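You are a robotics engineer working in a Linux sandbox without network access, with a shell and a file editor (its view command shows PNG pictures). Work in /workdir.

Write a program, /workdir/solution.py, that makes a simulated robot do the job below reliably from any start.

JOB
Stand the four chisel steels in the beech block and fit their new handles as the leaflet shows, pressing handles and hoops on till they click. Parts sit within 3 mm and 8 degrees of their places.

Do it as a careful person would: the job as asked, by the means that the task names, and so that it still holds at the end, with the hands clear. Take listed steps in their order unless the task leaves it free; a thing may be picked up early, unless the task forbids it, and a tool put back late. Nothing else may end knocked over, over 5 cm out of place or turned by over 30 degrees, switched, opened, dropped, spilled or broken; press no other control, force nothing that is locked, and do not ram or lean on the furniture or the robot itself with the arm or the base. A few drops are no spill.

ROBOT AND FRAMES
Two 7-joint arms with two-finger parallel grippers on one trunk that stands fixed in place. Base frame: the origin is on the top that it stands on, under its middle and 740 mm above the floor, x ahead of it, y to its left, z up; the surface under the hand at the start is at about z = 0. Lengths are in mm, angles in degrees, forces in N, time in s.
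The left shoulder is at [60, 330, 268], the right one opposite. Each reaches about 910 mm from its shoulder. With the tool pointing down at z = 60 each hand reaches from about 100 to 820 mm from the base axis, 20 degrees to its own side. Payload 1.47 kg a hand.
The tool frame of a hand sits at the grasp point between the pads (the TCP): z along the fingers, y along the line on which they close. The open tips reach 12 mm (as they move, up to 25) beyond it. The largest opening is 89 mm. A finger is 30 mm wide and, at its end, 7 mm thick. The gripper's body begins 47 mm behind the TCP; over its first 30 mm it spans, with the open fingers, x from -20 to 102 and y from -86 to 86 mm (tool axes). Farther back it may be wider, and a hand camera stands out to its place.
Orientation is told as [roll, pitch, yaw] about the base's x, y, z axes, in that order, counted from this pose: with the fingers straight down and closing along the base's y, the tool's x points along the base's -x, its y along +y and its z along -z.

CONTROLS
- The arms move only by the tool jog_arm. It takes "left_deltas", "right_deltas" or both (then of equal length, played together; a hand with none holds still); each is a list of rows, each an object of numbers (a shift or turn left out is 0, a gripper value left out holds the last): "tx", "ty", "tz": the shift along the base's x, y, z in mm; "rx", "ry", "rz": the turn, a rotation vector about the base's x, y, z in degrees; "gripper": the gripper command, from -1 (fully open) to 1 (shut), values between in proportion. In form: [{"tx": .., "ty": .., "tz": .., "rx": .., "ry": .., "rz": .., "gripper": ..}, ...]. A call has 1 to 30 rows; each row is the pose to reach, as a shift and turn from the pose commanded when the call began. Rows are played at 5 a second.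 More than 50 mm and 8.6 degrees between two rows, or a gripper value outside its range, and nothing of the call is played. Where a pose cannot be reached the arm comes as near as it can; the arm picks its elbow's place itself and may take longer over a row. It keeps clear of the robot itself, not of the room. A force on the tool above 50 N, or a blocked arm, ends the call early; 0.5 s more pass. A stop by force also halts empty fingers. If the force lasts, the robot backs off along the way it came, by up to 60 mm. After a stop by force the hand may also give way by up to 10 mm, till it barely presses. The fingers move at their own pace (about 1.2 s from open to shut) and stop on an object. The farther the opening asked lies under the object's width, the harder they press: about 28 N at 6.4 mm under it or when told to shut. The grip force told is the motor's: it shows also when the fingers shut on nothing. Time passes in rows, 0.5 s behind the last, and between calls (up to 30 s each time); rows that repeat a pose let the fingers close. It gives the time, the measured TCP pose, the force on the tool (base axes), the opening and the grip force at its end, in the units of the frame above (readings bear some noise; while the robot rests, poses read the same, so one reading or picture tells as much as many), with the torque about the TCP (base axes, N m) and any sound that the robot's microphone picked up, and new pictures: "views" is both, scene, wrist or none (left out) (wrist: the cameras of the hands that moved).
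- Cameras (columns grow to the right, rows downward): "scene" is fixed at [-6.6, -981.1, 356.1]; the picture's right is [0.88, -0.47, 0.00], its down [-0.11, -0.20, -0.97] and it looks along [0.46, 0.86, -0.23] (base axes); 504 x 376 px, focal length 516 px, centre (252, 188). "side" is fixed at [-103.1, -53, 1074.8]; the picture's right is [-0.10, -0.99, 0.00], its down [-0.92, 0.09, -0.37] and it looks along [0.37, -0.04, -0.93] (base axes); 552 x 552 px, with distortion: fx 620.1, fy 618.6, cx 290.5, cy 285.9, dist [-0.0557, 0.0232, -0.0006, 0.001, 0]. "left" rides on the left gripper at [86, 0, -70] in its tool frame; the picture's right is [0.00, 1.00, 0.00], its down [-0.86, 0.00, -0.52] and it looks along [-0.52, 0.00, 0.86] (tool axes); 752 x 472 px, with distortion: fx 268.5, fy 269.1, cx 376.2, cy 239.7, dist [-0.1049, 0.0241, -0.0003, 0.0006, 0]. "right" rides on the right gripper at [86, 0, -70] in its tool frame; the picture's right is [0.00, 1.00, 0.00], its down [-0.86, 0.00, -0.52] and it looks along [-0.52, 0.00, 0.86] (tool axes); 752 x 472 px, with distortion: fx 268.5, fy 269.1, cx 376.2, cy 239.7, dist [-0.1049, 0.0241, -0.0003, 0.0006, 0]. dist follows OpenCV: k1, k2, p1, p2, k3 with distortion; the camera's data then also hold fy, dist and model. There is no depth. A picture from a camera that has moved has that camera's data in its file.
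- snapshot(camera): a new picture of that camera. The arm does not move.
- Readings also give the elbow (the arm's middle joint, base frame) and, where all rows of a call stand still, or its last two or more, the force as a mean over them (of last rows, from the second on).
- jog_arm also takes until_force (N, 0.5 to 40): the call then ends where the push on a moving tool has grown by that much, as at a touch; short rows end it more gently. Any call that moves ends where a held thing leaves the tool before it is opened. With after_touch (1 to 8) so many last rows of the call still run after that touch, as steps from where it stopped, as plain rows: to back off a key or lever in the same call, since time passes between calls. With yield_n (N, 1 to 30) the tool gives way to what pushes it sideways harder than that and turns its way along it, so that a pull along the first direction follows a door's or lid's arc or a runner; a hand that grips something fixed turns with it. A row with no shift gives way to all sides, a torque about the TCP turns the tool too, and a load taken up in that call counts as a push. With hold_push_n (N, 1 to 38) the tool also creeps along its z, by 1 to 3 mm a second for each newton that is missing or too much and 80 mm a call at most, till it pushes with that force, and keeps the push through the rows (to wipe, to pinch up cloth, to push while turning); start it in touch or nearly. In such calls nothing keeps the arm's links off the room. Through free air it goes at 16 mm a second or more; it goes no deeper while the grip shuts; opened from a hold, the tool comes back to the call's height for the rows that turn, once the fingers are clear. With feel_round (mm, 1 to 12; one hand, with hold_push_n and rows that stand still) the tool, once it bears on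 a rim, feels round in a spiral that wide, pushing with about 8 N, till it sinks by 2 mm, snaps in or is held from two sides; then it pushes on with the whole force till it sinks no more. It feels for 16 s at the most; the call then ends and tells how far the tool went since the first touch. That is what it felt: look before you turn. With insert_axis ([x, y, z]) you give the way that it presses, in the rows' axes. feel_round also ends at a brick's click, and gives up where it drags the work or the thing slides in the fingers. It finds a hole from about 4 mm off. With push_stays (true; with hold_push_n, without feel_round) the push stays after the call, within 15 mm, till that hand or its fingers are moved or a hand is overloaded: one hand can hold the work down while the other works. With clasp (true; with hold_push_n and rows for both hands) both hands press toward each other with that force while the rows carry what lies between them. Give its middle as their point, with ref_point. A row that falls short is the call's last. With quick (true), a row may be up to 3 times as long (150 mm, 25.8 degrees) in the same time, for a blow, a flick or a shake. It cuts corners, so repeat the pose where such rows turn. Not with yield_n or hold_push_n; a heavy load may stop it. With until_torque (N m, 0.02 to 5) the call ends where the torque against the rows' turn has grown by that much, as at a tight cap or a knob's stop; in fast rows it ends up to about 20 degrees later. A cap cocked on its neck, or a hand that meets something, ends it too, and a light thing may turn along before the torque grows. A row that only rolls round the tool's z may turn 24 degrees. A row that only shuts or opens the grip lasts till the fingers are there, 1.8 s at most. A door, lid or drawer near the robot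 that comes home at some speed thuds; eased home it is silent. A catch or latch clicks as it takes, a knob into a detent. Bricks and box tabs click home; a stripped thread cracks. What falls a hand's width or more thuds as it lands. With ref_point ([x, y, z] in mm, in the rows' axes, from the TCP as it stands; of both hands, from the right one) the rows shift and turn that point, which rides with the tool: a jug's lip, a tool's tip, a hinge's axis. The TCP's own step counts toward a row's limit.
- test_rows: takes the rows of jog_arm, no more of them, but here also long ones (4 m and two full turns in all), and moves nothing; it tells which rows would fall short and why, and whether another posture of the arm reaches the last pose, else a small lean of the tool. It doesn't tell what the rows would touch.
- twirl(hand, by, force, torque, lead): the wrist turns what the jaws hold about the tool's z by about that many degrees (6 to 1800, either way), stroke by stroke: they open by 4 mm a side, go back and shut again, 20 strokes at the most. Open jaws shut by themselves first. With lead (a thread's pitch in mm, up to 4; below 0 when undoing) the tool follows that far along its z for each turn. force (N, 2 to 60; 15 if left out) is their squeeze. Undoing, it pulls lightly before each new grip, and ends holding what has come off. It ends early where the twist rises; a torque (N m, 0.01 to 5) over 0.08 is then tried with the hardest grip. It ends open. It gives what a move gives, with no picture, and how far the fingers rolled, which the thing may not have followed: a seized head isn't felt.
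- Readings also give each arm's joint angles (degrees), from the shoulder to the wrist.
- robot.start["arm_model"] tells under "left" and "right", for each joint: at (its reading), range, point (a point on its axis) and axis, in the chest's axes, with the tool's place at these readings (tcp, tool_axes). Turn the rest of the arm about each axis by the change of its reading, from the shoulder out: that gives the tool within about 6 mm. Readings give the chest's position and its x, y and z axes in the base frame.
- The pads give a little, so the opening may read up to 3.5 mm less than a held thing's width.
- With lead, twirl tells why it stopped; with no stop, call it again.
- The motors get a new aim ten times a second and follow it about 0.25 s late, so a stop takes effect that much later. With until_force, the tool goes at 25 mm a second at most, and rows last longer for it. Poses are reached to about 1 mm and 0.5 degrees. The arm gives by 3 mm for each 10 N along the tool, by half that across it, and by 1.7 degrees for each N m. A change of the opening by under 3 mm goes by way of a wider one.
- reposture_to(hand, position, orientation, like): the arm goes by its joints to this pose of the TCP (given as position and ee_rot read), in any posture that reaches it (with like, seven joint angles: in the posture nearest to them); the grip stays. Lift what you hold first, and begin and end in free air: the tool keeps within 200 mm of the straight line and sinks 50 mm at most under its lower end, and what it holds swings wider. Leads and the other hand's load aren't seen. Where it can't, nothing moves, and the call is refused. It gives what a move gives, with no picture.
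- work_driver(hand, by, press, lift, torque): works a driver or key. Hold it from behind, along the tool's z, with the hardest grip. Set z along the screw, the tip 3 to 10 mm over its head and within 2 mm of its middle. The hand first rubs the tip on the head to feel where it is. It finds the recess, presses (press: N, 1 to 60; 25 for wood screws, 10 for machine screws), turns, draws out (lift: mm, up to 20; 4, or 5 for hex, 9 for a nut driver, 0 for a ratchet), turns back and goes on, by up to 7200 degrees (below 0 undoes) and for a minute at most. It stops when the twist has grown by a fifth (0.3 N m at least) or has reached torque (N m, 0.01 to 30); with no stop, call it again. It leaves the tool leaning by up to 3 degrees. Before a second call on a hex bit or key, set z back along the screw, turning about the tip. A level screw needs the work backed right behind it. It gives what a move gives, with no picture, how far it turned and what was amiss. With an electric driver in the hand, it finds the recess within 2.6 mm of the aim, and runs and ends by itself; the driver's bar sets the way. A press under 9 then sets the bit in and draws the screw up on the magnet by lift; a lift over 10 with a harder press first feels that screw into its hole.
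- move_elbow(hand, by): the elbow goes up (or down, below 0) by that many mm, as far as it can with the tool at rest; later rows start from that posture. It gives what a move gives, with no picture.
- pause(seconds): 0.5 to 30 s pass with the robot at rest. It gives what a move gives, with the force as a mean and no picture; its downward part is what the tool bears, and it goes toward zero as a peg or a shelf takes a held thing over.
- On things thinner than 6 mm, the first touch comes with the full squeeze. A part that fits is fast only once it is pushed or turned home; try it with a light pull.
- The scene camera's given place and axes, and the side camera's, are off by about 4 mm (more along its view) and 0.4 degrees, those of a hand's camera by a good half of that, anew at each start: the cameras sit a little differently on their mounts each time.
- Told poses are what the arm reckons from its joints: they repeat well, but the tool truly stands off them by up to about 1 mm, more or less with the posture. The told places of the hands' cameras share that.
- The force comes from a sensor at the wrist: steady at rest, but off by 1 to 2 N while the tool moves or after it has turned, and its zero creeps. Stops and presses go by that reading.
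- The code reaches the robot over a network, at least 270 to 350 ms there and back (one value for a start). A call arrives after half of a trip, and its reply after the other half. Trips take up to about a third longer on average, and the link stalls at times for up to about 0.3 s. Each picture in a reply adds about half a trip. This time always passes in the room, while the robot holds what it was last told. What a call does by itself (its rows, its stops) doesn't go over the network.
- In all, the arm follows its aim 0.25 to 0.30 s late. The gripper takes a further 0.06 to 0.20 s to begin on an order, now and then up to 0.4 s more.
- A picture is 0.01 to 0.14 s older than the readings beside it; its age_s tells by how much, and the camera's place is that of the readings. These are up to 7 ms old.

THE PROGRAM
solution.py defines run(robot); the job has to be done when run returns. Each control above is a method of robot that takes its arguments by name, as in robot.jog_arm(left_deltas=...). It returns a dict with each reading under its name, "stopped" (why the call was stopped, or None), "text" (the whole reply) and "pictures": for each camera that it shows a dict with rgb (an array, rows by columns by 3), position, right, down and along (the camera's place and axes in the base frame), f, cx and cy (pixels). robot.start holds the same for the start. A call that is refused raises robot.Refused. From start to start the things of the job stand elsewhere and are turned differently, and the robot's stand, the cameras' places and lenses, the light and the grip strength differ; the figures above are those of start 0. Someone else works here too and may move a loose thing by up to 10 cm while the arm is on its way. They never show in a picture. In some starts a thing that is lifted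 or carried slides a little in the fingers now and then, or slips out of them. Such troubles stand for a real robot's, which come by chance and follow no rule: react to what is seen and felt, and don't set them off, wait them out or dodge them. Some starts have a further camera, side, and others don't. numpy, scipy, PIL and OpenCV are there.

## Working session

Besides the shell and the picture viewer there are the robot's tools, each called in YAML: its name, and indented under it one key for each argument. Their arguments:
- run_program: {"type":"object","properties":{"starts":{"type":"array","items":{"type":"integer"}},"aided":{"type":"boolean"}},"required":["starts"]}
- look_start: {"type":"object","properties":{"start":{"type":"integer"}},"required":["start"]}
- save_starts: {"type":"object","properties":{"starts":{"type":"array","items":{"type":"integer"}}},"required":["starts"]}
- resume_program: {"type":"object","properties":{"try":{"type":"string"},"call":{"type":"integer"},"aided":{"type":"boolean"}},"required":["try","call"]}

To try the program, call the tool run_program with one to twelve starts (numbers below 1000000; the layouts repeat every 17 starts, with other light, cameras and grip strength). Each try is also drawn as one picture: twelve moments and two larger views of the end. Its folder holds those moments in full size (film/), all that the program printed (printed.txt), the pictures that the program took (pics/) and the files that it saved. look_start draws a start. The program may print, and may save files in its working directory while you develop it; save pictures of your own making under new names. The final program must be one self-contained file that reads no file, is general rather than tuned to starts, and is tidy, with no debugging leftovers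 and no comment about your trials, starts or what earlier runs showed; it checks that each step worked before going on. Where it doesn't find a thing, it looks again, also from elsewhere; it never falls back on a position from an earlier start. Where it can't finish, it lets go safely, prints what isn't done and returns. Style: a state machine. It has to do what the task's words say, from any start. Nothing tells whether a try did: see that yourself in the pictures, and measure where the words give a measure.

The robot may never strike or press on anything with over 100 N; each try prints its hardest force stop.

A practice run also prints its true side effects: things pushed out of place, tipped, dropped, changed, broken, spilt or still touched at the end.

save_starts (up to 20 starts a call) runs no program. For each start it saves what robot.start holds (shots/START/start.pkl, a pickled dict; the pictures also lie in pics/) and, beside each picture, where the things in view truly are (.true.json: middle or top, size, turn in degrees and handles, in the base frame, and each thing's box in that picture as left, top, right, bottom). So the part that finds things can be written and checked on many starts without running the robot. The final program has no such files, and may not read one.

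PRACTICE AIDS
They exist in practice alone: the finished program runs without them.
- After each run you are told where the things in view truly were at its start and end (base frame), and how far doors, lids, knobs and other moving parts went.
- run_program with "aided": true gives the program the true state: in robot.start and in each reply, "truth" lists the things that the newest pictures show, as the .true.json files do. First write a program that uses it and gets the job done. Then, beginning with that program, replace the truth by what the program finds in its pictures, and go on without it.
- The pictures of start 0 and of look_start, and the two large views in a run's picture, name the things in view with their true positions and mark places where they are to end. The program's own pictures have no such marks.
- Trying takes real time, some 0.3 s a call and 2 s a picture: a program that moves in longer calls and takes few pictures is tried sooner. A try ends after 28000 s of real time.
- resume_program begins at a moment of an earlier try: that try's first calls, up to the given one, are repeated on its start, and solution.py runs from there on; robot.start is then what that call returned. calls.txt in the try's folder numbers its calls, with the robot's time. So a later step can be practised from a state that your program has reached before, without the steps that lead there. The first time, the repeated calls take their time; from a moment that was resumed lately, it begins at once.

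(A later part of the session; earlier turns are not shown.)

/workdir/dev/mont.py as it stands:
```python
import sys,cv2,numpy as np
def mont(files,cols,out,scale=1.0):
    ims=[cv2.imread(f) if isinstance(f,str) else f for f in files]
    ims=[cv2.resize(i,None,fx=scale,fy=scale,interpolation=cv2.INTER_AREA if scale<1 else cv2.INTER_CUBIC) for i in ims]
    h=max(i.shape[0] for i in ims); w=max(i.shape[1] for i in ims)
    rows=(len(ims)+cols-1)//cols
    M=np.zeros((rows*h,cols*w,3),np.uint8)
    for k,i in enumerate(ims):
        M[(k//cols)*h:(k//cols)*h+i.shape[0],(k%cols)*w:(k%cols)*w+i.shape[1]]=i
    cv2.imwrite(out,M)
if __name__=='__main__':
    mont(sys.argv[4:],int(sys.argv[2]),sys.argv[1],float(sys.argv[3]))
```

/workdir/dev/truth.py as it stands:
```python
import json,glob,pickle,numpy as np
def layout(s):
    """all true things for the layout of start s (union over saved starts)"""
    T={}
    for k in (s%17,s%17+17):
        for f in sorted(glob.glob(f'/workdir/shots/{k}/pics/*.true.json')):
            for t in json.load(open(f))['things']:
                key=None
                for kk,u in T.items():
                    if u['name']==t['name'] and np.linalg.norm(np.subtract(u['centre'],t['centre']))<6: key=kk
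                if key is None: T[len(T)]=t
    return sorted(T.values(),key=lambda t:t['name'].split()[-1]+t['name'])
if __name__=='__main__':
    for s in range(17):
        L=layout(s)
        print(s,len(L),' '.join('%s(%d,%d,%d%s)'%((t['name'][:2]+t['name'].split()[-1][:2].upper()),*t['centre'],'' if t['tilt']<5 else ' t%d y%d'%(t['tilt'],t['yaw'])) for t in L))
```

```bash
cd /workdir/runs; for s in 0 1 3 5 6 13 16 19; do echo "== $s"; wc -l 016_start$s/log.txt; grep '!!' 016_start$s/log.txt | cut -c1-60 | sort | uniq -c | sort -rn | head -8; done; cat 016_start0/log.txt | head -70 | cut -c1-330
```

```text
== 0
562 016_start0/log.txt
     47 !! approach: the right arm fell short of its goal ('right', 
      1 !! the 22 mm steel stopped 40 mm short of its seat
      1 !! the 10 mm steel stopped 42 mm short of its seat
      1 !! carry: the left arm fell short of its goal ('left', [53.2
      1 !! carry: the left arm fell short of its goal ('left', [52.5
      1 !! Not done: handle in slot 1, hoop in slot 1, handle in slo
== 1
632 016_start1/log.txt
     21 !! approach: the right arm fell short of its goal ('right', 
     18 !! approach: the left arm fell short of its goal ('left', [4
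      5 !! approach: the left arm fell short of its goal ('left', [5
      2 !! approach: the right arm was stopped: stopped in row 28 (r
      1 !! the hoop stopped 15 mm short of its seat
      1 !! the hoop stopped 14 mm short of its seat
      1 !! the hoop stopped 13 mm short of its seat
      1 !! take: the left arm was stopped: stopped in row 6 (left ha
== 3
487 016_start3/log.txt
     21 !! approach: the right arm fell short of its goal ('right', 
     15 !! survey: the right arm fell short of its goal ('right', [-
     14 !! take: the fingers met something on the way down
      1 !! Not done: ferrule in slot 1, handle in slot 1, hoop in sl
== 5
563 016_start5/log.txt
     20 !! align: slot 4 doesn't show as it should
      7 !! the ferrule stopped 15 mm short of its seat
      3 !! the ferrule stopped 16 mm short of its seat
      2 !! the ferrule stopped 17 mm short of its seat
      2 !! insert: the ferrule won't go on
      2 !! carry: the right arm fell short of its goal ('right', [-7
      2 !! approach: the left arm fell short of its goal ('left', [6
      1 !! the ferrule stopped 19 mm short of its seat
== 6
528 016_start6/log.txt
     50 !! approach: the right arm fell short of its goal ('right', 
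      1 !! Not done: ferrule in slot 1, handle in slot 1, hoop in sl
== 13
600 016_start13/log.txt
     45 !! take: the fingers met something on the way down
      2 !! approach: the right arm fell short of its goal ('right', 
      1 !! a ferrule is not where it was
      1 !! Not done: handle in slot 1, hoop in slot 1, handle in slo
== 16
298 016_start16/log.txt
     43 !! survey: the right arm fell short of its goal ('right', [7
     10 !! finish: the right arm fell short of its goal ('right', [7
      1 !! approach: the right arm fell short of its goal ('right', 
      1 !! Not done: handle in slot 1, hoop in slot 1, handle in slo
== 19
228 016_start19/log.txt
      4 !! the hoop stopped 14 mm short of its seat
      2 !! the 10 mm steel stopped 3 mm short of its seat
      1 !! the 10 mm steel stopped 44 mm short of its seat
      1 !! the 10 mm steel stopped 4 mm short of its seat
      1 !! insert: the left arm fell short of its goal ('left', [13.
      1 !! All four chisels are fitted.
#0 t0 survey
    found 10 (468,134,1)0.61 16 (387,214,0)0.56 22 (467,214,1)0.61 han(259,-429,0)0.65 han(482,-313,0)0.64 han(351,-334,0)0.60 han(158,-248,87)0.54 fer(166,216,0)0.75 fer(467,274,0)0.72 fer(502,95,0)0.71 fer(233,-12,0)0.66 30 (482,26,85)0.56 hoo(433,-87,0)0.76 hoo(323,-443,0)0.74 hoo(243,-141,0)0.71 hoo(523,-433,40)0.51 missing 
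#24 t65 locate 10 mm steel [468.3 134.7  88.1] -> slot 0
    fit 10 mm steel 1 0.68 [467.9 134.7  88.3] d [-0.4  0.   0.2] lean 1 TRUE[ 1.1  0.3 -0.3] t1
    plan 10 mm steel left 0.5 fit +1 +0 w 6.6 22.6
    fit 10 mm steel 1 0.59 [469.  134.2  89.8] d [ 1.1 -0.6  1.5] lean 1 TRUE[ 0.   0.8 -1.8] t1
   #30 jog_arm 4  [467.8 134.4 156.1] F [0.  0.1 0.1] w 22.0
    held 0.65 [0.9 0.8 0. ] [ 0.1 -0.4 -2.5] TRUE[ 1.5  0.8 -0. ] t1
    measure_seat 0.92 [-0.6 -0.2 -0.1] [ 0. -0. -0.]
   #35 jog_arm 3 STOP row 5:  [335.6  16.7 209.7] F [-0.1 -0.2 -0.5] w 6.8
!! the 10 mm steel stopped 42 mm short of its seat
    held 0.66 [ 1.1  0.9 -0. ] [-0.  -0.5  0.3] TRUE[ 1.7  0.5 -0.5] t1
    measure_seat 0.92 [-0.1 -0.  -0. ] [ 0. -0. -0.]
   #38 jog_arm 3 STOP row 22:  [335.   17.4 168.3] F [-0.1 -0.1  0.4] w 6.8
    check 0.59 [  0.2  -0.7 -41. ] axis [-0.9 -0.1] TRUE[ 0.8  1.3 -1. ] t1
#40 t141 locate 16 mm steel [388.  214.3  87.9] -> slot 1
    fit 16 mm steel 1 0.67 [388.6 214.2  89.3] d [ 0.6 -0.1  1.4] lean 1 TRUE[ 0.4  0.8 -1.3] t1
    plan 16 mm steel left 0.3 fit +0 +0 w 6.6 22.6
    fit 16 mm steel 1 0.57 [389.  214.1  90.1] d [ 0.4 -0.1  0.8] lean 1 TRUE[-0.   0.9 -2.1] t1
   #45 jog_arm 4  [389.4 214.2 157.6] F [-0.3 -0.1 -0.1] w 22.9
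    held 0.68 [ 1.9  0.9 -0. ] [-0.1 -0.5  3.2] TRUE[ 1.   1.  -1.9] t0
    measure_seat 0.90 [-0.   0.  -0.1] [ 0. -0. -0.]
    held 0.68 [1.4 0.9 0. ] [-0.1 -0.4 -2. ] TRUE[ 0.5  0.4 -2. ] t1
    measure_seat 0.90 [-0.  -0.1 -0.1] [ 0. -0.  0.]
   #51 jog_arm 3 STOP row 8:  [335.2 -61.  202.1] F [-0.1  0.  -1.1] w 6.8
   #52 jog_arm 8 STOP row 17:  [336.1 -61.3 169.4] F [-0.2  0.5  0.9] w 6.8
    check 0.60 [  0.3   0.1 -41.3] axis [ 0.1 -0.2] TRUE[ 0.5  0.6 -0.5] t0
#54 t178 locate 22 mm steel [467.9 214.4  88. ] -> slot 2
    fit 22 mm steel 1 0.66 [468.4 214.2  89.5] d [ 0.5 -0.2  1.5] lean 0 TRUE[ 0.6  0.8 -1.5] t1
    plan 22 mm steel left 0.3 fit +0 +0 w 6.6 22.6
    fit 22 mm steel 1 0.57 [468.4 214.1  89.8] d [ 0.  -0.   0.3] lean 1 TRUE[ 0.6  0.9 -1.8] t1
   #59 jog_arm 4  [469.3 215.2 157. ] F [-0.1  0.   0.3] w 22.9
    held 0.62 [1.6 1.  0. ] [-0.   0.6 -8.4] TRUE[ 0.6  1.3 -1.2] t1
    measure_seat 0.89 [ 0.1 -0.1 -0. ] [-0. -0.  0.]
   #64 jog_arm 3 STOP row 6:  [ 336.4 -138.7  207.9] F [ 0.4 -0.1 -1.4] w 6.8
!! the 22 mm steel stopped 40 mm short of its seat
    held 0.68 [1.5 0.8 0. ] [ 0.1 -0.4  0.5] TRUE[ 1.   1.  -1.3] t1
    measure_seat 0.89 [ 0.2  0.  -0. ] [-0. -0. -0.]
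   #67 jog_arm 3 STOP row 23:  [ 336.2 -138.6  169. ] F [-0.2  0.4  0.5] w 6.8
    check 0.59 [  0.3  -0.1 -41.5] axis [-0.1 -0. ] TRUE[ 0.3  0.8 -0.2] t0
#69 t220 locate 30 mm steel [482.5  26.4  19.6] -> slot 3
    fit 30 mm steel 2 0.72 [482.7  25.1  19.3] d [ 0.2 -1.3 -0.3] lean 87 TRUE[ 0.3  0.9 -0.3] t86
    plan 30 mm steel left 8.2 fit +41 -45 w 30 46
   #76 jog_arm 4  [481.5  39.1  42.7] F [ 0.2  0.1 -0.1] w 45.5
   #79 jog_arm   out of reach, approached as far as the arm can: row 20 (row 20: the arm would meet the other arm; short by 20.0 mm and 4.0 degrees) [ 323.  -209.6  195.8] F [-3.6 -6.4  1.9] w 29.9
!! carry: the left arm fell short of its goal ('left', [52.5, 23.2, 28.4, 103.0, -62.1, 63.5, -64.9], [323.0, -209.6, 195.8], [-3.6, -6.4, 1.9], ['t: 253.5', 'left_gripper_width: 29.9', 'left_grip_force: 28.1', 'left hand out of reach, approached as far as the arm can: row 20 (row 20: the arm would meet the other arm; short by 2
#79 t254 recover
   #81 jog_arm   out of reach, approached as far as the arm can: row 1 (row 1: the arm would meet the other arm; short by 9.0 mm and 1.0 degrees) [ 319.  -213.4  216.7] F [-3.5 -6.2  1.9] w 29.9
!! carry: the left arm fell short of its goal ('left', [53.2, 22.3, 29.0, 101.3, -61.4, 66.1, -67.3], [319.0, -213.4, 216.7], [-3.5, -6.2, 1.9], ['t: 257.8', 'left_gripper_width: 29.9', 'left_grip_force: 27.7', 'left hand out of reach, approached as far as the arm can: row 1 (row 1: the arm would meet the other arm; short by 9.0
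#81 t258 recover
    held 0.68 [-1.   0.8  1. ] [-0.5 -1.2  2.2] TRUE[ 0.6  1.1 -1.3] t86
   #85 jog_arm 3 STOP row 18:  [482.7  39.5  42.8] F [ 0.  -0.1 -1.3] w 29.9
#87 t277 survey
    is_in_place 0.83 [ 0.5  0.3 -0.1] [-0.  -0.   0.1]
    is_in_place 0.80 [-0.2 -0.1 -0.2] [-0. -0. -0.]
    found han(259,-429,0)0.65 han(482,-313,0)0.64 han(351,-334,0)0.60 han(158,-248,87)0.54 fer(166,216,0)0.75 fer(467,274,0)0.72 fer(502,95,0)0.71 fer(233,-12,0)0.66 hoo(433,-87,0)0.76 hoo(323,-443,0)0.74 hoo(243,-141,0)0.71 hoo(523,-433,40)0.51 30 (482,25,86)0.72 missing []
#105 t331 locate 30 mm steel [482.7  25.1  19.3] -> slot 3
    fit 30 mm steel 2 0.68 [483.1  25.2  19. ] d [ 0.5  0.  -0.3] lean 86 TRUE[0.9 0.8 0. ] t86
    plan 30 mm steel right 9.3 fit +41 -44 w 30 46
   #113 jog_arm 4  [482.1  40.   43.1] F [ 0.   0.  -0.2] w 46.4
    held 0.64 [-0.2  0.9  0.7] [ 0.2 -1.3  3.5] TRUE[-1.   0.1  0.1] t1
    measure_seat 0.81 [ 1.2  1.1 -0. ] [-0.  0.  0.]
   #118 jog_arm 3 STOP row 8:  [ 357.4 -217.3  149.5] F [ 0.1  0.3 -2.4] w 29.9
   #119 jog_arm 8 STOP row 3:  [ 358.4 -217.3  149. ] F [ 0.4  0.3 -0.5] w 29.9
   #120 jog_arm 14 STOP row 17:  [ 358.2 -217.4  115.4] F [0.4 0.  1.3] w 29.9
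    check 0.59 [ -2.3  -0.1 -41.5] axis [ 1.9 -0. ] TRUE[-0.9 -0.4  0.1] t0
#122 t391 locate ferrule [166.  216.    8.2] -> slot 0
    fit ferrule 1 0.70 [165.6 216.3   8. ] d [-0.4  0.3 -0.2] lean 0 TRUE[0.4 0.7 0. ] t0
    plan ferrule right 1.8 fit +0 +0 w 23 39
   #129 jog_arm   out of reach, approached as far as the arm can: row 2 (row 2: the arm would meet the other arm; short by 32.0 mm and 4.0 degrees) [194.5 205.5 209.6] F [ 0.4 -0.2  0.1] w 39.2
```

```bash
cd /workdir/runs; for s in 0 1 3 5 6 13 16 19; do echo "== $s"; grep -E 'out of reach' 016_start$s/log.txt | grep -v '!!' | sed -E 's/^ +#[0-9]+ jog_arm +//; s/out of reach, approached as far as the arm can: //' | awk '{k=$0; sub(/F \[.*/,"",k); gsub(/\.[0-9]/,"",k); if(!(k in s)){s[k]=1; print}}' | cut -c1-200 | head -5; done; head -c 1500 016_start16/calls.txt; grep -n 'was stopped' 016_start1/log.txt | cut -c1-500
```

```text
== 0
row 20 (row 20: the arm would meet the other arm; short by 20.0 mm and 4.0 degrees) [ 323.  -209.6  195.8] F [-3.6 -6.4  1.9] w 29.9
row 1 (row 1: the arm would meet the other arm; short by 9.0 mm and 1.0 degrees) [ 319.  -213.4  216.7] F [-3.5 -6.2  1.9] w 29.9
row 2 (row 2: the arm would meet the other arm; short by 32.0 mm and 4.0 degrees) [194.5 205.5 209.6] F [ 0.4 -0.2  0.1] w 39.2
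row 2 (row 2: the arm would meet the other arm; short by 33.0 mm and 4.0 degrees) [195.8 205.  210.2] F [ 0.1 -0.5 -0.5] w 38.7
row 2 (row 2: the arm would meet the other arm; short by 38.0 mm and 5.0 degrees) [201.2 202.8 210.8] F [ 0.  -0.4 -0.3] w 39.2
== 1
row 27 (row 27: the arm would meet the other arm; short by 28.0 mm and 3.0 degrees) [198.5 207.9 221.9] F [ 0.1 -0.4  0.3] w 44.0
row 27 (row 27: the arm would meet the other arm; short by 25.0 mm and 1.0 degrees) [ 113.7 -202.9  208.4] F [ 0.  -0.1 -0.2] w 43.2
row 27 (row 27: the arm would meet the other arm; short by 26.0 mm and 1.0 degrees) [ 115.5 -203.   208.5] F [ 0.2  0.  -0.6] w 43.2
row 2 (row 2: the arm would meet the other arm; short by 30.0 mm and 3.0 degrees) [191.8 210.2 221.9] F [ 0.2 -0.6  0.3] w 43.5
row 27 (row 27: the arm would meet the other arm; short by 28.0 mm and 3.0 degrees) [198.3 208.6 222.8] F [ 0.1 -0.8  0.2] w 44.0
== 3
row 26 (row 26: the arm would meet the other arm; short by 26.0 mm and 0.0 degrees) [208.9 152.8 205.4] F [ 3.2 -2.3 -0.7] w 22.9
row 30 (row 30: the arm would meet the other arm; short by 10.0 mm and 0.0 degrees) [208.4 154.4  84.6] F [ 3.  -2.4 -0.5] w 22.3
row 30 (row 30: the arm would meet the other arm; short by 3.0 mm and 0.0 degrees) [208.3 155.   78. ] F [ 3.3 -2.3  0.1] w 22.3
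4  row 2 (row 2: the arm would meet the other arm; short by 5.0 mm and 0.0 degrees) [209.2 154.2  78.5] F [0.1 0.2 0. ] w 22.3
row 30 (row 30: the arm would meet the other arm; short by 27.0 mm and 0.0 degrees) [208.5 154.6 102.2] F [-0.1  0.   0.2] w 22.9
== 5
   #271 move_elbow   row 1 [ 317.1 -226.4  207. ] F [ 0.6 -1.2  1.2] w 23.3
row 1 (row 1: the arm would meet the other arm; short by 7.0 mm and 2.0 degrees) [ 317.1 -226.4  207. ] F [ 0.6 -1.1  1.1] w 23.3
row 1 (row 1: the arm would meet the other arm; short by 14.0 mm and 1.0 degrees) [ 314.7 -227.   222.9] F [ 0.9 -0.8  0.8] w 23.3
row 19 (row 19: the arm would meet the other arm; short by 11.0 mm and 2.0 degrees) [ 320.6 -218.8  206. ] F [ 0.4 -1.3  1.5] w 23.3
row 1 (row 1: the arm would meet the other arm; short by 16.0 mm and 1.0 degrees) [ 317.9 -223.   223.3] F [ 0.6 -1.2  1.3] w 23.3
== 6
row 25 (row 25: the arm would meet the other arm; short by 41.0 mm and 4.0 degrees) [203.7 170.6 211.2] F [ 0.1 -0.5  0.1] w 22.1
row 24 (row 24: the arm would meet the other arm; short by 19.0 mm and 2.0 degrees) [223.9 161.9 214.8] F [-0.1 -0.3  0. ] w 22.3
row 24 (row 24: the arm would meet the other arm; short by 20.0 mm and 2.0 degrees) [225.4 160.8 214.3] F [-0.4 -0.4  0.4] w 22.8
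row 25 (row 25: the arm would meet the other arm; short by 42.0 mm and 5.0 degrees) [206.4 170.3 211.1] F [-0.2  0.   0.5] w 22.8
row 25 (row 25: the arm would meet the other arm; short by 45.0 mm and 5.0 degrees) [208.  168.6 212.3] F [-0.4  0.  -0.2] w 22.1
== 13
4  row 4 (row 4: the arm would meet the robot's body; short by 4.0 mm and 0.0 degrees) [181.5 390.7  51.2] F [-0.3  0.2  0. ] w 39.3
4  row 4 (row 4: the arm would meet the robot's body; short by 3.0 mm and 0.0 degrees) [181.4 391.   51.3] F [ 0.1  0.1 -0.2] w 38.7
4  row 4 (row 4: the arm would meet the robot's body; short by 3.0 mm and 0.0 degrees) [181.6 391.2  51.3] F [0.2 0.3 0.3] w 38.5
4  row 4 (row 4: the arm would meet the robot's body; short by 4.0 mm and 0.0 degrees) [180.2 392.7  51.6] F [ 0.  -0.1 -0.2] w 38.5
4  row 4 (row 4: the arm would meet the robot's body; short by 5.0 mm and 0.0 degrees) [179.9 392.2  52.6] F [0.  0.1 0.2] w 38.7
== 16
row 4 (row 4: the arm would meet the other arm; short by 1.0 mm and 5.0 degrees) [127.5  90.6  56.6] F [2.  0.3 2. ] w 38.9
row 4 (row 4: the arm would meet the other arm; short by 34.0 mm and 0.0 degrees) [127.9  90.2 171.3] F [2.  0.1 2.2] w 38.9
row 1 (row 1: the arm would meet the other arm; short by 34.0 mm and 0.0 degrees) [127.9  90.3 171.1] F [2.1 0.2 2.2] w 38.9
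row 1 (row 1: the arm would meet the other arm; short by 34.0 mm and 0.0 degrees) [128.   90.3 171.1] F [2.1 0.2 2.1] w 38.9
== 19
1 5.1 s jog_arm
2 6.8 s jog_arm
3 8.8 s jog_arm
4 11.2 s jog_arm
5 12.7 s move_elbow
6 16.1 s jog_arm
7 19.0 s jog_arm
8 20.6 s move_elbow
9 23.6 s jog_arm
10 25.5 s move_elbow
11 28.9 s jog_arm
12 31.3 s jog_arm
13 34.9 s jog_arm
14 40.0 s jog_arm
15 41.6 s jog_arm
16 43.3 s move_elbow
17 45.5 s jog_arm
18 47.1 s move_elbow
19 50.6 s jog_arm
20 53.4 s jog_arm
21 55.1 s move_elbow
22 58.1 s jog_arm
23 60.0 s move_elbow
24 63.4 s jog_arm
25 65.8 s jog_arm
26 98.9 s jog_arm
27 102.8 s jog_arm
28 106.8 s jog_arm
29 109.8 s jog_arm
30 111.5 s jog_arm
31 116.1 s jog_arm
32 118.3 s jog_arm
33 120.4 s jog_arm
34 123.0 s jog_arm
35 125.1 s jog_arm
36 130.2 s jog_arm
37 132.2 s jog_arm
38 133.7 s jog_arm
39 137.0 s jog_arm
40 141.1 s jog_arm
41 144.9 s jog_arm
42 147.7 s jog_arm
43 149.3 s jog_arm
44 154.0 s jog_arm
45 156.1 s jog_arm
46 158.1 s jog_arm
47 161.2 s jog_arm
48 163.1 s jog_arm
49 168.1 s jog_arm
50 170.0 s jog_arm
51 171.6 s jog_arm
52 175.7 s jog_arm
53 179.5 s jog_arm
54 182.5 s jog_arm
55 184.1 s jog_arm
56 188.8 s jog_arm
57 190.8 s jog_arm
58 192.8 s jog_arm
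59 196.5 s jog_arm
60 198.5 s jog_arm
61 203.6 s jog_arm
62 205.4 s jog_arm
63 207.1 s jog_arm
64 212.2 s jog_arm
65 217.7 s jog_arm
66 219.5 s jog_arm
67 223.6 s jog_arm
68 229.3 s jog_arm
69 230.8 s jog_arm
70 234.3 s jog_arm
71 236.3 s jog_arm
72 238.3 s jog_arm
73 243.2 s jog_arm
74 245.4 s jog_arm
75 249.8 s jog_arm
76 251.6 s jog_arm
77 253.1 s jog_arm
78 255.2 s jog_arm
79 260.0 s jog_arm
80 264.8 s jog_a28:!! take: the left arm was stopped: stopped in row 6 (left hand): the held thing left the tool; the commanded pose is now the measured one ('left', [-17.2, -16.0, -3.8, 137.5, -0.4, 57.8, -21.9], [416.2, 465.8, 205.0], [0.1, -0.1, -0.1], ['t: 197.7', 'left_gripper_width: 0.0', 'left_grip_force: 21.6', 'right_gripper_width: 88.8'])
479:!! approach: the right arm was stopped: stopped in row 28 (right hand): the force on the tool passed its limit at 50 N (the readings are from after the stop); the commanded pose is now the measured one ('right', [40.2, 20.1, 40.6, 93.5, -13.9, 70.9, -77.0], [211.5, 207.6, 246.2], [0.6, -0.5, -1.5], ['t: 3668.2', 'left_gripper_width: 88.8', 'left_grip_force: 0.1', 'right_gripper_width: 51.2'])
609:!! approach: the right arm was stopped: stopped in row 28 (right hand): the force on the tool passed its limit at 50 N (the readings are from after the stop); the commanded pose is now the measured one ('right', [43.0, 19.0, 37.2, 94.0, -12.7, 70.2, -78.3], [210.6, 207.5, 245.9], [0.7, -1.0, -0.9], ['t: 4880.5', 'left_gripper_width: 88.8', 'left_grip_force: 0.0', 'right_gripper_width: 51.2'])
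```

View /workdir/start0/pics/000_scene.png

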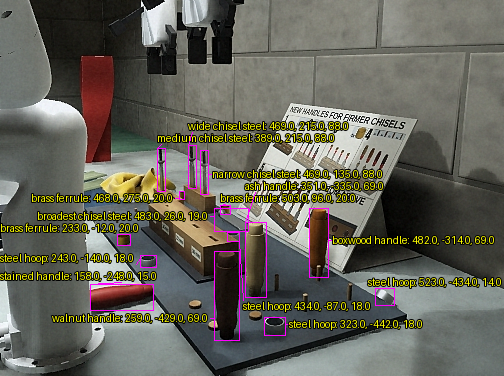

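```bash
cd /workdir/runs; sed -n 1,125p 016_start5/log.txt | cut -c1-190 | sed 's/jog_arm //'
```

```text
#0 t0 survey
    found 10 (468,134,1)0.57 16 (388,214,0)0.53 22 (468,214,0)0.55 han(424,-391,0)0.67 han(225,-481,0)0.65 han(430,-182,0)0.64 han(158,-127,89)0.42 fer(288,91,0)0.78 fer(171,43,0)0.67 fer(39
#23 t66 locate 10 mm steel [469.  134.5  88.4] -> slot 0
    fit 10 mm steel 1 0.64 [469.  134.2  88.1] d [ 0.1 -0.3 -0.3] lean 1 TRUE[-0.   0.8 -0.1] t1
    plan 10 mm steel left 0.5 fit +1 +0 w 6.6 22.6
    fit 10 mm steel 1 0.51 [469.9 134.4  90.9] d [0.9 0.2 2.8] lean 1 TRUE[-0.9  0.6 -2.9] t1
    plan 10 mm steel left 0.2 fit +0 +0 w 6.6 22.6
    fit 10 mm steel 1 0.51 [470.  134.3  91.6] d [ 0.  -0.1  0.8] lean 0 TRUE[-1.   0.7 -3.6] t1
   #32 4  [468.7 134.4 158.6] F [-0.1  0.   0.2] w 22.9
    held 0.56 [1.6 0.9 0. ] [ 0.2  0.2 -2.2] TRUE[ 1.1  1.  -2.5] t0
    measure_seat 0.87 [-0.7 -0.5 -0. ] [0.  0.  0.1]
   #37 3 STOP row 22:  [336.7  17.  170.8] F [0.  0.  0.2] w 6.7
   #38 8 STOP row 4:  [336.9  16.7 170.7] F [0.9 0.2 0.3] w 6.7
   #39 14 STOP row 5:  [338.1  16.1 170.6] F [-0.4  0.1  0.6] w 6.7
!! the 10 mm steel stopped 3 mm short of its seat
    held 0.59 [2.  0.8 0. ] [ 0.1 -0.8 -1.2] TRUE[ 1.   1.1 -2.5] t1
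    measure_seat 0.87 [-0.3 -0.3 -0. ] [ 0.  0. -0.]
   #42 3 STOP row 21:  [336.7  16.5 170.9] F [0.1 0.1 0. ] w 6.7
   #43 8 STOP row 4:  [336.8  16.  170.8] F [-0.5  0.   0.5] w 6.7
   #44 14 STOP row 5:  [337.2  16.1 170.5] F [-0.7  1.1  1. ] w 6.7
    check 0.56 [ -1.1  -0.1 -41.1] axis [ 2.1 -0. ] TRUE[-0.1  1.3 -0.6] t1
#46 t161 locate 16 mm steel [388.7 214.2  88.1] -> slot 1
    fit 16 mm steel 1 0.64 [389.1 214.3  89.6] d [0.4 0.1 1.5] lean 0 TRUE[-0.1  0.7 -1.6] t1
    plan 16 mm steel left 0.4 fit +0 +0 w 6.6 22.6
    fit 16 mm steel 1 0.53 [388.4 214.5  89.1] d [-0.7  0.2 -0.5] lean 0 TRUE[ 0.6  0.5 -1.1] t1
   #51 4  [387.8 216.5 157.8] F [-0.3  0.   0.1] w 22.9
    held 0.54 [-1.6  0.7 -0. ] [-0.1  0.3 -5.8] TRUE[-1.1  1.1 -2.1] t1
    measure_seat 0.89 [ 0.1  0.1 -0.1] [0. 0. 0.]
   #56 3 STOP row 6:  [333.5 -61.3 206.9] F [ 0.6 -0.1 -1.1] w 6.7
!! the 16 mm steel stopped 39 mm short of its seat
    held 0.67 [-1.3  1.7 -0.1] [-0.4 -0.3  2.2] TRUE[-0.2  1.5 -1.6] t0
    measure_seat 0.89 [ 0.  -0.1 -0. ] [ 0.  0. -0.]
   #59 3 STOP row 22:  [334.3 -60.4 169.7] F [0.4 0.1 0.6] w 6.7
    check 0.49 [ -0.1   0.  -41.3] axis [ 0.1 -0.1] TRUE[ 0.2  1.1 -0.3] t0
#61 t203 locate 22 mm steel [468.5 214.2  88.3] -> slot 2
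    fit 22 mm steel 1 0.60 [468.9 214.1  89.4] d [ 0.4 -0.1  1.1] lean 0 TRUE[ 0.1  0.9 -1.4] t1
    plan 22 mm steel left 0.4 fit +0 +0 w 6.6 22.6
    fit 22 mm steel 1 0.51 [468.9 214.4  90.3] d [-0.   0.3  0.9] lean 1 TRUE[ 0.1  0.6 -2.3] t1
   #66 4  [468.2 216.1 157.1] F [-0.3 -0.1  0.1] w 22.6
    held 0.63 [-0.5  0.9 -0. ] [-0.   0.1 -7.3] TRUE[-0.7  0.7 -1.3] t1
    LOOSE 0.68 [ 1.5  1.  -2.4] [ 0.   0.5 -3.2] TRUE[0.9 0.8 1. ] t1
    measure_seat 0.85 [-0.1  0.4 -0. ] [-0.  0. -0.]
   #71 3 STOP row 7:  [ 334.4 -138.7  206.5] F [-0.1  0.2 -1.2] w 6.7
!! the 22 mm steel stopped 39 mm short of its seat
    held 0.66 [ 0.   0.7 -0. ] [ 0.1  0.3 -8.1] TRUE[ 0.1  1.1 -1.6] t1
    measure_seat 0.87 [-0.1 -0.1 -0. ] [-0.  0.  0.]
   #74 3 STOP row 22:  [ 335.3 -139.5  168.9] F [ 0.3 -0.2  0.3] w 6.7
    check 0.54 [  0.1  -0.2 -41.8] axis [-0.1 -0. ] TRUE[0.1 1.  0.3] t0
#76 t246 locate 30 mm steel [234.4 -37.4  15.8] -> slot 3
    fit 30 mm steel 2 0.66 [234.7 -37.8  15. ] d [ 0.3 -0.3 -0.8] lean 93 TRUE[-0.7  0.8  1. ] t94
    plan 30 mm steel left 12.4 PARK [ 441.8 -109.8   13. ] -3 +4 w 30 46
   #85 4  [232.7 -38.7  38.5] F [-0.1 -0.1  0.1] w 45.9
    held 0.60 [ 1.6  0.3 -0.4] [-0.   1.4  1.5] TRUE[-0.4  0.6 -0.4] t86
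   #91 3 STOP row 18:  [460.  -40.9  42.5] F [-0.2  0.   0.3] w 30.0
#93 t310 locate 30 mm steel [460.4 -40.5  18. ] -> slot 3
    fit 30 mm steel 2 0.65 [460.2 -40.7  17.1] d [-0.2 -0.3 -0.9] lean 85 TRUE[-0.2 -0.3  1.9] t86
    plan 30 mm steel right 9.1 fit +40 -44 w 6.6 22.6
   #100 4  [476.7  21.5  43.1] F [0.1 0.2 0.2] w 22.6
    held 0.73 [-2.8  0.5 -0.3] [-0.1 -1.   0.3] TRUE[-0.6  0.7  0.3] t1
    measure_seat 0.88 [ 1.7  0.9 -0. ] [-0.  -0.  -0.1]
   #105 3 STOP row 23:  [ 354.9 -216.5  166.5] F [-0.3  0.   0.5] w 6.7
    check 0.58 [  0.6   0.  -42.4] axis [-1.9 -0.1] TRUE[-1.  -0.1  1. ] t1
#107 t363 locate ferrule [288.4  91.4  19.9] -> slot 0
    fit ferrule 1 0.73 [288.3  91.9  19.2] d [-0.1  0.6 -0.6] lean 0 TRUE[-0.3  0.1  0.8] t0
    plan ferrule left 0.9 fit +0 +2 w 23 39
    fit ferrule 1 0.73 [287.8  92.4  19.2] d [-0.4  0.5  0. ] lean 0 TRUE[ 0.2 -0.4  0.8] t0
   #113 4  [289.5  97.   39.2] F [0.  0.  0.1] w 38.5
    held 0.47 [ 0.5  0.2 -0.2] [-0.   0.6  0. ] TRUE[-0.2 -0.1  0.9] t2
    measure_seat 0.56 [ -1.5   0.3 -42. ] axis [ 1.2 -0.6] TRUE[-0.5  0.3  0.5] t1
   #118 3 STOP row 19:  [339.   19.6 167. ] F [0.  0.  0.3] w 22.9
    check 0.43 [ 1.3 -0.8 70.3] axis [ 2.3 -0.4] TRUE[-0.2  0.7  0.2] t2
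#120 t400 locate ferrule [171.5  43.2   8.1] -> slot 1
    fit ferrule 1 0.61 [171.1  43.2   8. ] d [-0.5 -0.  -0.1] lean 0 TRUE[-0.1  0.8  0. ] t0
    plan ferrule left 1.2 fit +0 +0 w 23 39
    fit ferrule 1 0.63 [171.2  43.6   8. ] d [0.1 0.4 0. ] lean 0 TRUE[-0.2  0.4 -0. ] t0
   #125 4  [171.4  43.3  27.3] F [0.  0.1 0. ] w 39.2
    held 0.44 [ 0.3  0.6 -0.1] [-0.3  0.1 -0. ] TRUE[-0.  -0.3  0.3] t0
    measure_seat 0.55 [ -0.8  -0.8 -42. ] axis [-0.3 -0.1] TRUE[-0.5  0.8  0.6] t0
   #130 3 STOP row 18:  [335.8 -62.9 167.4] F [-0.2  0.1  0.2] w 22.6
    check 0.48 [-0.9 -0.2 69.4] axis [0.  0.3] TRUE[ 0.3 -0.9  1.1] t0
#132 t432 locate ferrule [393.3 280.   19.9] -> slot 2
    fit ferrule 1 0.63 [392.7 280.5  19.6] d [-0.6  0.5 -0.3] lean 0 TRUE[0.3 0.5 0.4] t0
    plan ferrule left 0.7 fit +0 +0 w 23 39
    fit ferrule 1 0.61 [391.2 282.6  16.2] d [-1.5  2.1 -3.4] lean 178 TRUE[ 1.8 -1.6  3.8] t0
    fit ferrule 1 0.62 [391.  282.9  15.8] d [-0.2  0.2 -0.3] lean 178 TRUE[ 2.  -1.9  4.2] t0
    plan ferrule left 29.8 PARK [458.2   1.8  22.8] -43 +45 w 23 39
    shows 0.17 [-0.8  0.4 -1.1] [ 0.6 -0.   0. ] [391.  282.9  15.8]
!! a ferrule is not where it was
#139 t454 search_nearby
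    is_in_place 0.74 [-0.9 -1.  -0. ] [0.  0.  0.1]
    is_in_place 0.80 [ 0.  -0.3 -0.1] [-0. -0.  0.]
    found han(424,-391,0)0.67 han(225,-481,0)0.65 han(430,-182,0)0.64 han(158,-127,89)0.42 hoo(249,-366,0)0.76 hoo(182,-311,0)0.75 hoo(152,-225,0)0.68 hoo(470,-484,0)0.64 fer(271,303,88)0.55
#143 t471 locate ferrule [392.8 280.3  19.6] -> slot 2
    fit ferrule 1 0.64 [393.4 280.3  19.6] d [ 0.6  0.  -0. ] lean 0 TRUE[-0.4  0.7  0.4] t0
    plan ferrule left 0.7 fit +0 +0 w 23 39
    fit ferrule 1 0.64 [393.4 281.   19.6] d [ 0.1  0.7 -0. ] lean 0 TRUE[-0.4 -0.   0.4] t0
   #148 4  [393.  281.3  38.7] F [0.3 0.2 0. ] w 39.2
    held 0.53 [ 0.9 -0.5 -0.1] [-0.4 -0.2 -0. ] TRUE[-1.1 -0.   0.9] t0
    LOOSE 0.56 [ 1.4 -0.5 -1. ] [-0.3 -2.   0. ] TRUE[-1.7 -0.2  1.8] t0
    measure_seat 0.53 [ -0.1   0.2 -42. ] axis [-0.4 -0.4] TRUE[-1.1  0.2  0.5] t0
   #153 3 STOP row 20:  [ 334.8 -140.3  167.1] F [-0.1 -0.1  0.8] w 23.3
    check 0.50 [-2.2 -1.3 71.5] axis [-2.  -0.7] TRUE[-0.2  1.2 -1. ] t0
#155 t504 locate ferrule [271.1 303.9  10.8] -> slot 3
    fit ferrule 2 0.56 [271.  303.7  11.4] d [-0.1 -0.2  0.6] lean 89 TRUE[0.  1.3 0.6] t90
    plan ferrule left 8.4 fit +43 -46 w 23 39
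   #161 4  [270.8 297.6  32.3] F [-0.1 -0.1  0. ] w 39.2
    held 0.60 [ 2.2  0.1 -1.2] [0.2 0.1 0. ] TRUE[-1.3 -0.6 -0. ] t179
    LOOSE 0.70 [ 2.7 -0.  -1.6] [ 0.3  1.2 -0. ] TRUE[-2.  -0.8  0.3] t179
    measure_seat 0.60 [  1.    0.9 -41.8] axis [-1.8 -0.2] TRUE[-1.5 -0.7  0.4] t1
    held 0.74 [ 3.2 -0.  -0.2] [ 0.1  0.  -0. ] TRUE[-5.1 -2.9 -0.2] t178
    measure_seat 0.60 [  0.9   0.5 -41.9] axis [-1.7 -0.1] TRUE[-1.6 -0.4  0.5] t1
   #169 3 STOP row 11:  [ 311.7 -229.8  172.4] F [ 0.  -0.2  0.6] w 23.3
   #170 8 STOP row 4:  [ 310.8 -229.7  172.4] F [0.3 0.4 0.7] w 23.3
   #171 14 STOP row 6:  [ 311.1 -230.8  171.1] F [-0.4  0.3  0. ] w 23.3
!! the ferrule stopped 17 mm short of its seat
    held 0.60 [-2.   0.1  0.1] [ 0.   0.2 -0. ] TRUE[-0.4 -0.6  1.1] t171
    LOOSE 0.75 [3.2 0.1 1.3] [ 0.2 -6.9 -0. ] TRUE[-4.4 -2.9 -0.2] t171
    measure_seat 0.57 [ -0.2  -0.7 -42. ] axis [-1.3  0.4] TRUE[-0.9 -0.   0.6] t2
   #174 3 STOP row 12:  [ 312.3 -229.3  173.7] F [ 0.1 -0.2  0.5] w 23.3
   #175 8 STOP row 4:  [ 311.8 -229.2  173.7] F [-0.2  0.2  0.8] w 23.3
   #176 14 STOP row 7:  [ 312.7 -229.4  173.1] F [-0.3 -0.2 -0.2] w 23.3
!! the ferrule stopped 17 mm short of its seat
    held 0.67 [ 2.5 -0.1 -0.5] [-0.2 -0.1 -0. ] TRUE[-7.4 -4.3  2. ] t174
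    measure_seat 0.63 [  1.3   0.6 -41.9] axis [-2.1 -0.2] TRUE[-1.3 -0.5  0.5] t2
   #179 3 STOP row 13:  [ 310.2 -230.8  172.2] F [0.1 0.3 0.8] w 23.3
```

```bash
cd /workdir; cat dev/dbg.py; cat dev/off.py; ls runs/016_start5/dbg | grep -E '^1(3[4-9]|5[5-9]|6[0-9])' | tr '\n' ' '; grep -h 'fit hoop' runs/016_start*/log.txt | awk '{print $3,$4,$(NF-2),$(NF-1),$NF}' | head -30 | tr '\n' ';'
```

```text
"""dbg.py RUN pattern [max]  -> /tmp/m.png"""
from off import *
import re
run=glob.glob(f'/workdir/runs/{sys.argv[1]}')[0]; F=[f for f in sorted(glob.glob(run+'/dbg/*.jpg')) if re.search(sys.argv[2],os.path.basename(f))][:int(sys.argv[3]) if len(sys.argv)>3 else 24]
h=int(sys.argv[4]) if len(sys.argv)>4 else 260
ims=[cv2.imread(f) for f in F]; ims=[cv2.resize(i,None,fx=min(1,h/i.shape[0]),fy=min(1,h/i.shape[0]),interpolation=cv2.INTER_AREA) for i in ims]
show(sheet(ims,1400))
"""offline helpers"""
import sys; sys.path.insert(0,'/workdir'); sys.path.insert(0,'/workdir/dev')
import json,glob,os,pickle,time
import numpy as np, cv2
import main as M
from main import *
from rect import vstack,hstack
from mont import mont
np.set_printoptions(precision=2,suppress=True,linewidth=160)
CAM=np.eye(4); CAM[:3,:3]=np.array([[0,1,0],[-.8563,0,-.5164],[-.5164,0,.8563]]).T; CAM[:3,3]=[86,0,-70]
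class FakeArm:
    def __init__(s,name): s.name=name; s.mount=np.eye(4); s.width=88.9; s.tool=None
def loadview(fn,arms,width=88.9):
    p=json.load(open(fn[:-4]+'.json')); p['rgb']=cv2.imread(fn)[:,:,::-1].copy()
    arm=arms['left' if 'left' in os.path.basename(fn) else 'right']
    T=np.eye(4); u,_,v=np.linalg.svd(np.array([p['right'],p['down'],p['along']]).T); T[:3,:3]=u@v; T[:3,3]=p['position']
    arm.tool=T@inverse(CAM); arm.width=width
    v=View(p,arm); v.name=os.path.basename(fn); return v
def newarms(): return {h:FakeArm(h) for h in('left','right')}
def draw(v,items,box=None,s=4,gamma=.8,mask=False,hidden=None):
    """items: [(shape,pose)]"""
    O=[[i[0] for i in v.outline(sh,p[None])] for sh,p in items]
    if box is None:
        px=np.vstack([o[1] for o in O]); lo=np.maximum(px.min(0)-12,0).astype(int); hi=np.minimum(px.max(0)+12,[752,472]).astype(int); box=(*lo,*hi)
    x0,y0,x1,y1=box
    if x1<=x0 or y1<=y0: return np.zeros((4,4,3),np.uint8)
    im=v.rgb[y0:y1,x0:x1,::-1].copy()
    if mask: im[v.free[y0:y1,x0:x1]==0,2]=120
    im=(255*(cv2.resize(im,None,fx=s,fy=s,interpolation=cv2.INTER_CUBIC)/255.)**gamma).astype(np.uint8)
    for P,px,n,w in O:
        if hidden: w=w*~hidden(P,v.eye)
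        for u in ((px[w>.2]-[x0,y0]+.5)*s-.5): cv2.circle(im,(int(u[0]*16),int(u[1]*16)),16 if s>2 else 8,(0,255,0),-1,cv2.LINE_AA,4)
    return im
def sheet(ims,W=1500):
    rows=[];row=[];w=0
    for i in ims:
        if w+i.shape[1]>W and row: rows.append(hstack(row));row=[];w=0
        row.append(i);w+=i.shape[1]+2
    rows.append(hstack(row)); return vstack(rows)
from truth import layout
def rundir(s): return sorted(glob.glob(f'/workdir/runs/*_start{s}'))[0]
def survey(s):
    arms=newarms(); F=[f for f in sorted(glob.glob(rundir(s)+'/pics/*.png')) if ('left' in f or 'right' in f) and '/000_' not in f]
    return arms,[loadview(f,arms) for f in F]
def trueblock(s):
    t=[t for t in layout(s) if t['name'].startswith('narrow')][0]['centre']
    return np.array([335 if t[0]>450 else 285,t[1]-235.])
def show(im,name='/tmp/m.png'): cv2.imwrite(name,im)
def calibrated(s):
    arms,V=survey(s); tb=trueblock(s)
    b,bo=calibrate(V,[BLOCK,BOARD],[shift(*tb)]*2,Relief(placed(shift(*tb),np.vstack([board_fittings(),block_top()]))).hides,9)
    return arms,V,b,bo
def truepose(t,flip=False):
    """rough pose from a truth record"""
    n=t['name']; kind=FERRULE if 'ferr' in n else HOOP if 'hoop' in n else HANDLE if 'handle' in n else STEELS[['na','me','wi','br'].index(n[:2])]
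    if t['tilt']<5: R=np.eye(4)
    else: R=turn(z=t['yaw']-90+180*flip)@turn(y=t['tilt'])
    return kind,shift(*t['centre'])@R@shift(z=-kind.height/2)
def part_refine(kind,pose,V,hid,up,reaches=7):
    c=placed(pose,UP[None]*kind.height/2)[0]
    return refine(kind.shape,pose,V,shift(*c),[4,4,1,.2,.2,3] if up else [4,4,4,10,10,10],hid,reaches)
KINDS={k.name:k for k in STEELS+[FERRULE,HANDLE,HOOP]}
def known(s):
    arms,V=survey(s); B=Bench(); b,bo,parts,mounts=pickle.load(open(f'/workdir/dev/found{s}.pkl','rb'))
    for k in arms: arms[k].mount=mounts[k]
    for v in V: v.mask_gripper()
    B.settle(b,bo)
    for n,p,sc,col in parts: B.parts.append(Part(KINDS[n],p,sc)); B.parts[-1].colour=col
    return arms,V,B
def state(run,n):
    d=glob.glob(f'/workdir/runs/{run}')[0]; S=pickle.load(open(f'{d}/dbg/state{n:03d}.pkl','rb')); B=Bench(); B.settle(S['block'],S['board'])
    for nm,p,sc,size,fit,col in S['parts']:
        q=Part(KINDS[nm],p,sc); q.size,q.fitted,q.colour=size,fit,col; B.parts.append(q)
    st=pickle.load(open('/workdir/shots/0/start.pkl','rb')); arms=[Arm(n,st) for n in('left','right')]
    for a,m in zip(arms,S['mounts']): a.mount=m
    return B,arms
135_043_fit.jpg 135_044_fit.jpg 138_045_shows.jpg 155_051_check.jpg 157_052_fit.jpg 157_053_fit.jpg 166_054_held.jpg 166_055_loose.jpg 166_056_seat.jpg 167_057_held.jpg 167_058_seat.jpg 2 0.82 t0 flip 0.72;1 0.69 t0 flip 0.53;2 0.80 t0 flip 0.71;1 0.74 t0 flip 0.54;2 0.74 t0 flip 0.60;2 0.73 t0 flip 0.62;2 0.75 t0 flip 0.64;2 0.77 t0 flip 0.62;2 0.74 t0 flip 0.61;2 0.72 t0 flip 0.62;2 0.75 t0 flip 0.64;2 0.76 t0 flip 0.62;2 0.76 t0 flip 0.64;2 0.73 t0 flip 0.62;2 0.73 t0 flip 0.63;2 0.73 t0 flip 0.60;2 0.79 t0 flip 0.65;2 0.75 t0 flip 0.63;2 0.76 t0 flip 0.64;2 0.78 t0 flip 0.64;2 0.71 t0 flip 0.57;2 0.73 t0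 flip 0.63;2 0.73 t0 flip 0.60;2 0.79 t0 flip 0.65;2 0.74 t0 flip 0.61;2 0.74 t0 flip 0.63;2 0.73 t0 flip 0.62;2 0.77 t0 flip 0.64;2 0.77 t0 flip 0.64;2 0.71 t0 flip 0.62;
```

```bash
cd /workdir; python3 dev/dbg.py 016_start5 '^1(3[4-9]|5[5-9]|6[0-9])' 16 260
```

```text
(no output)
```

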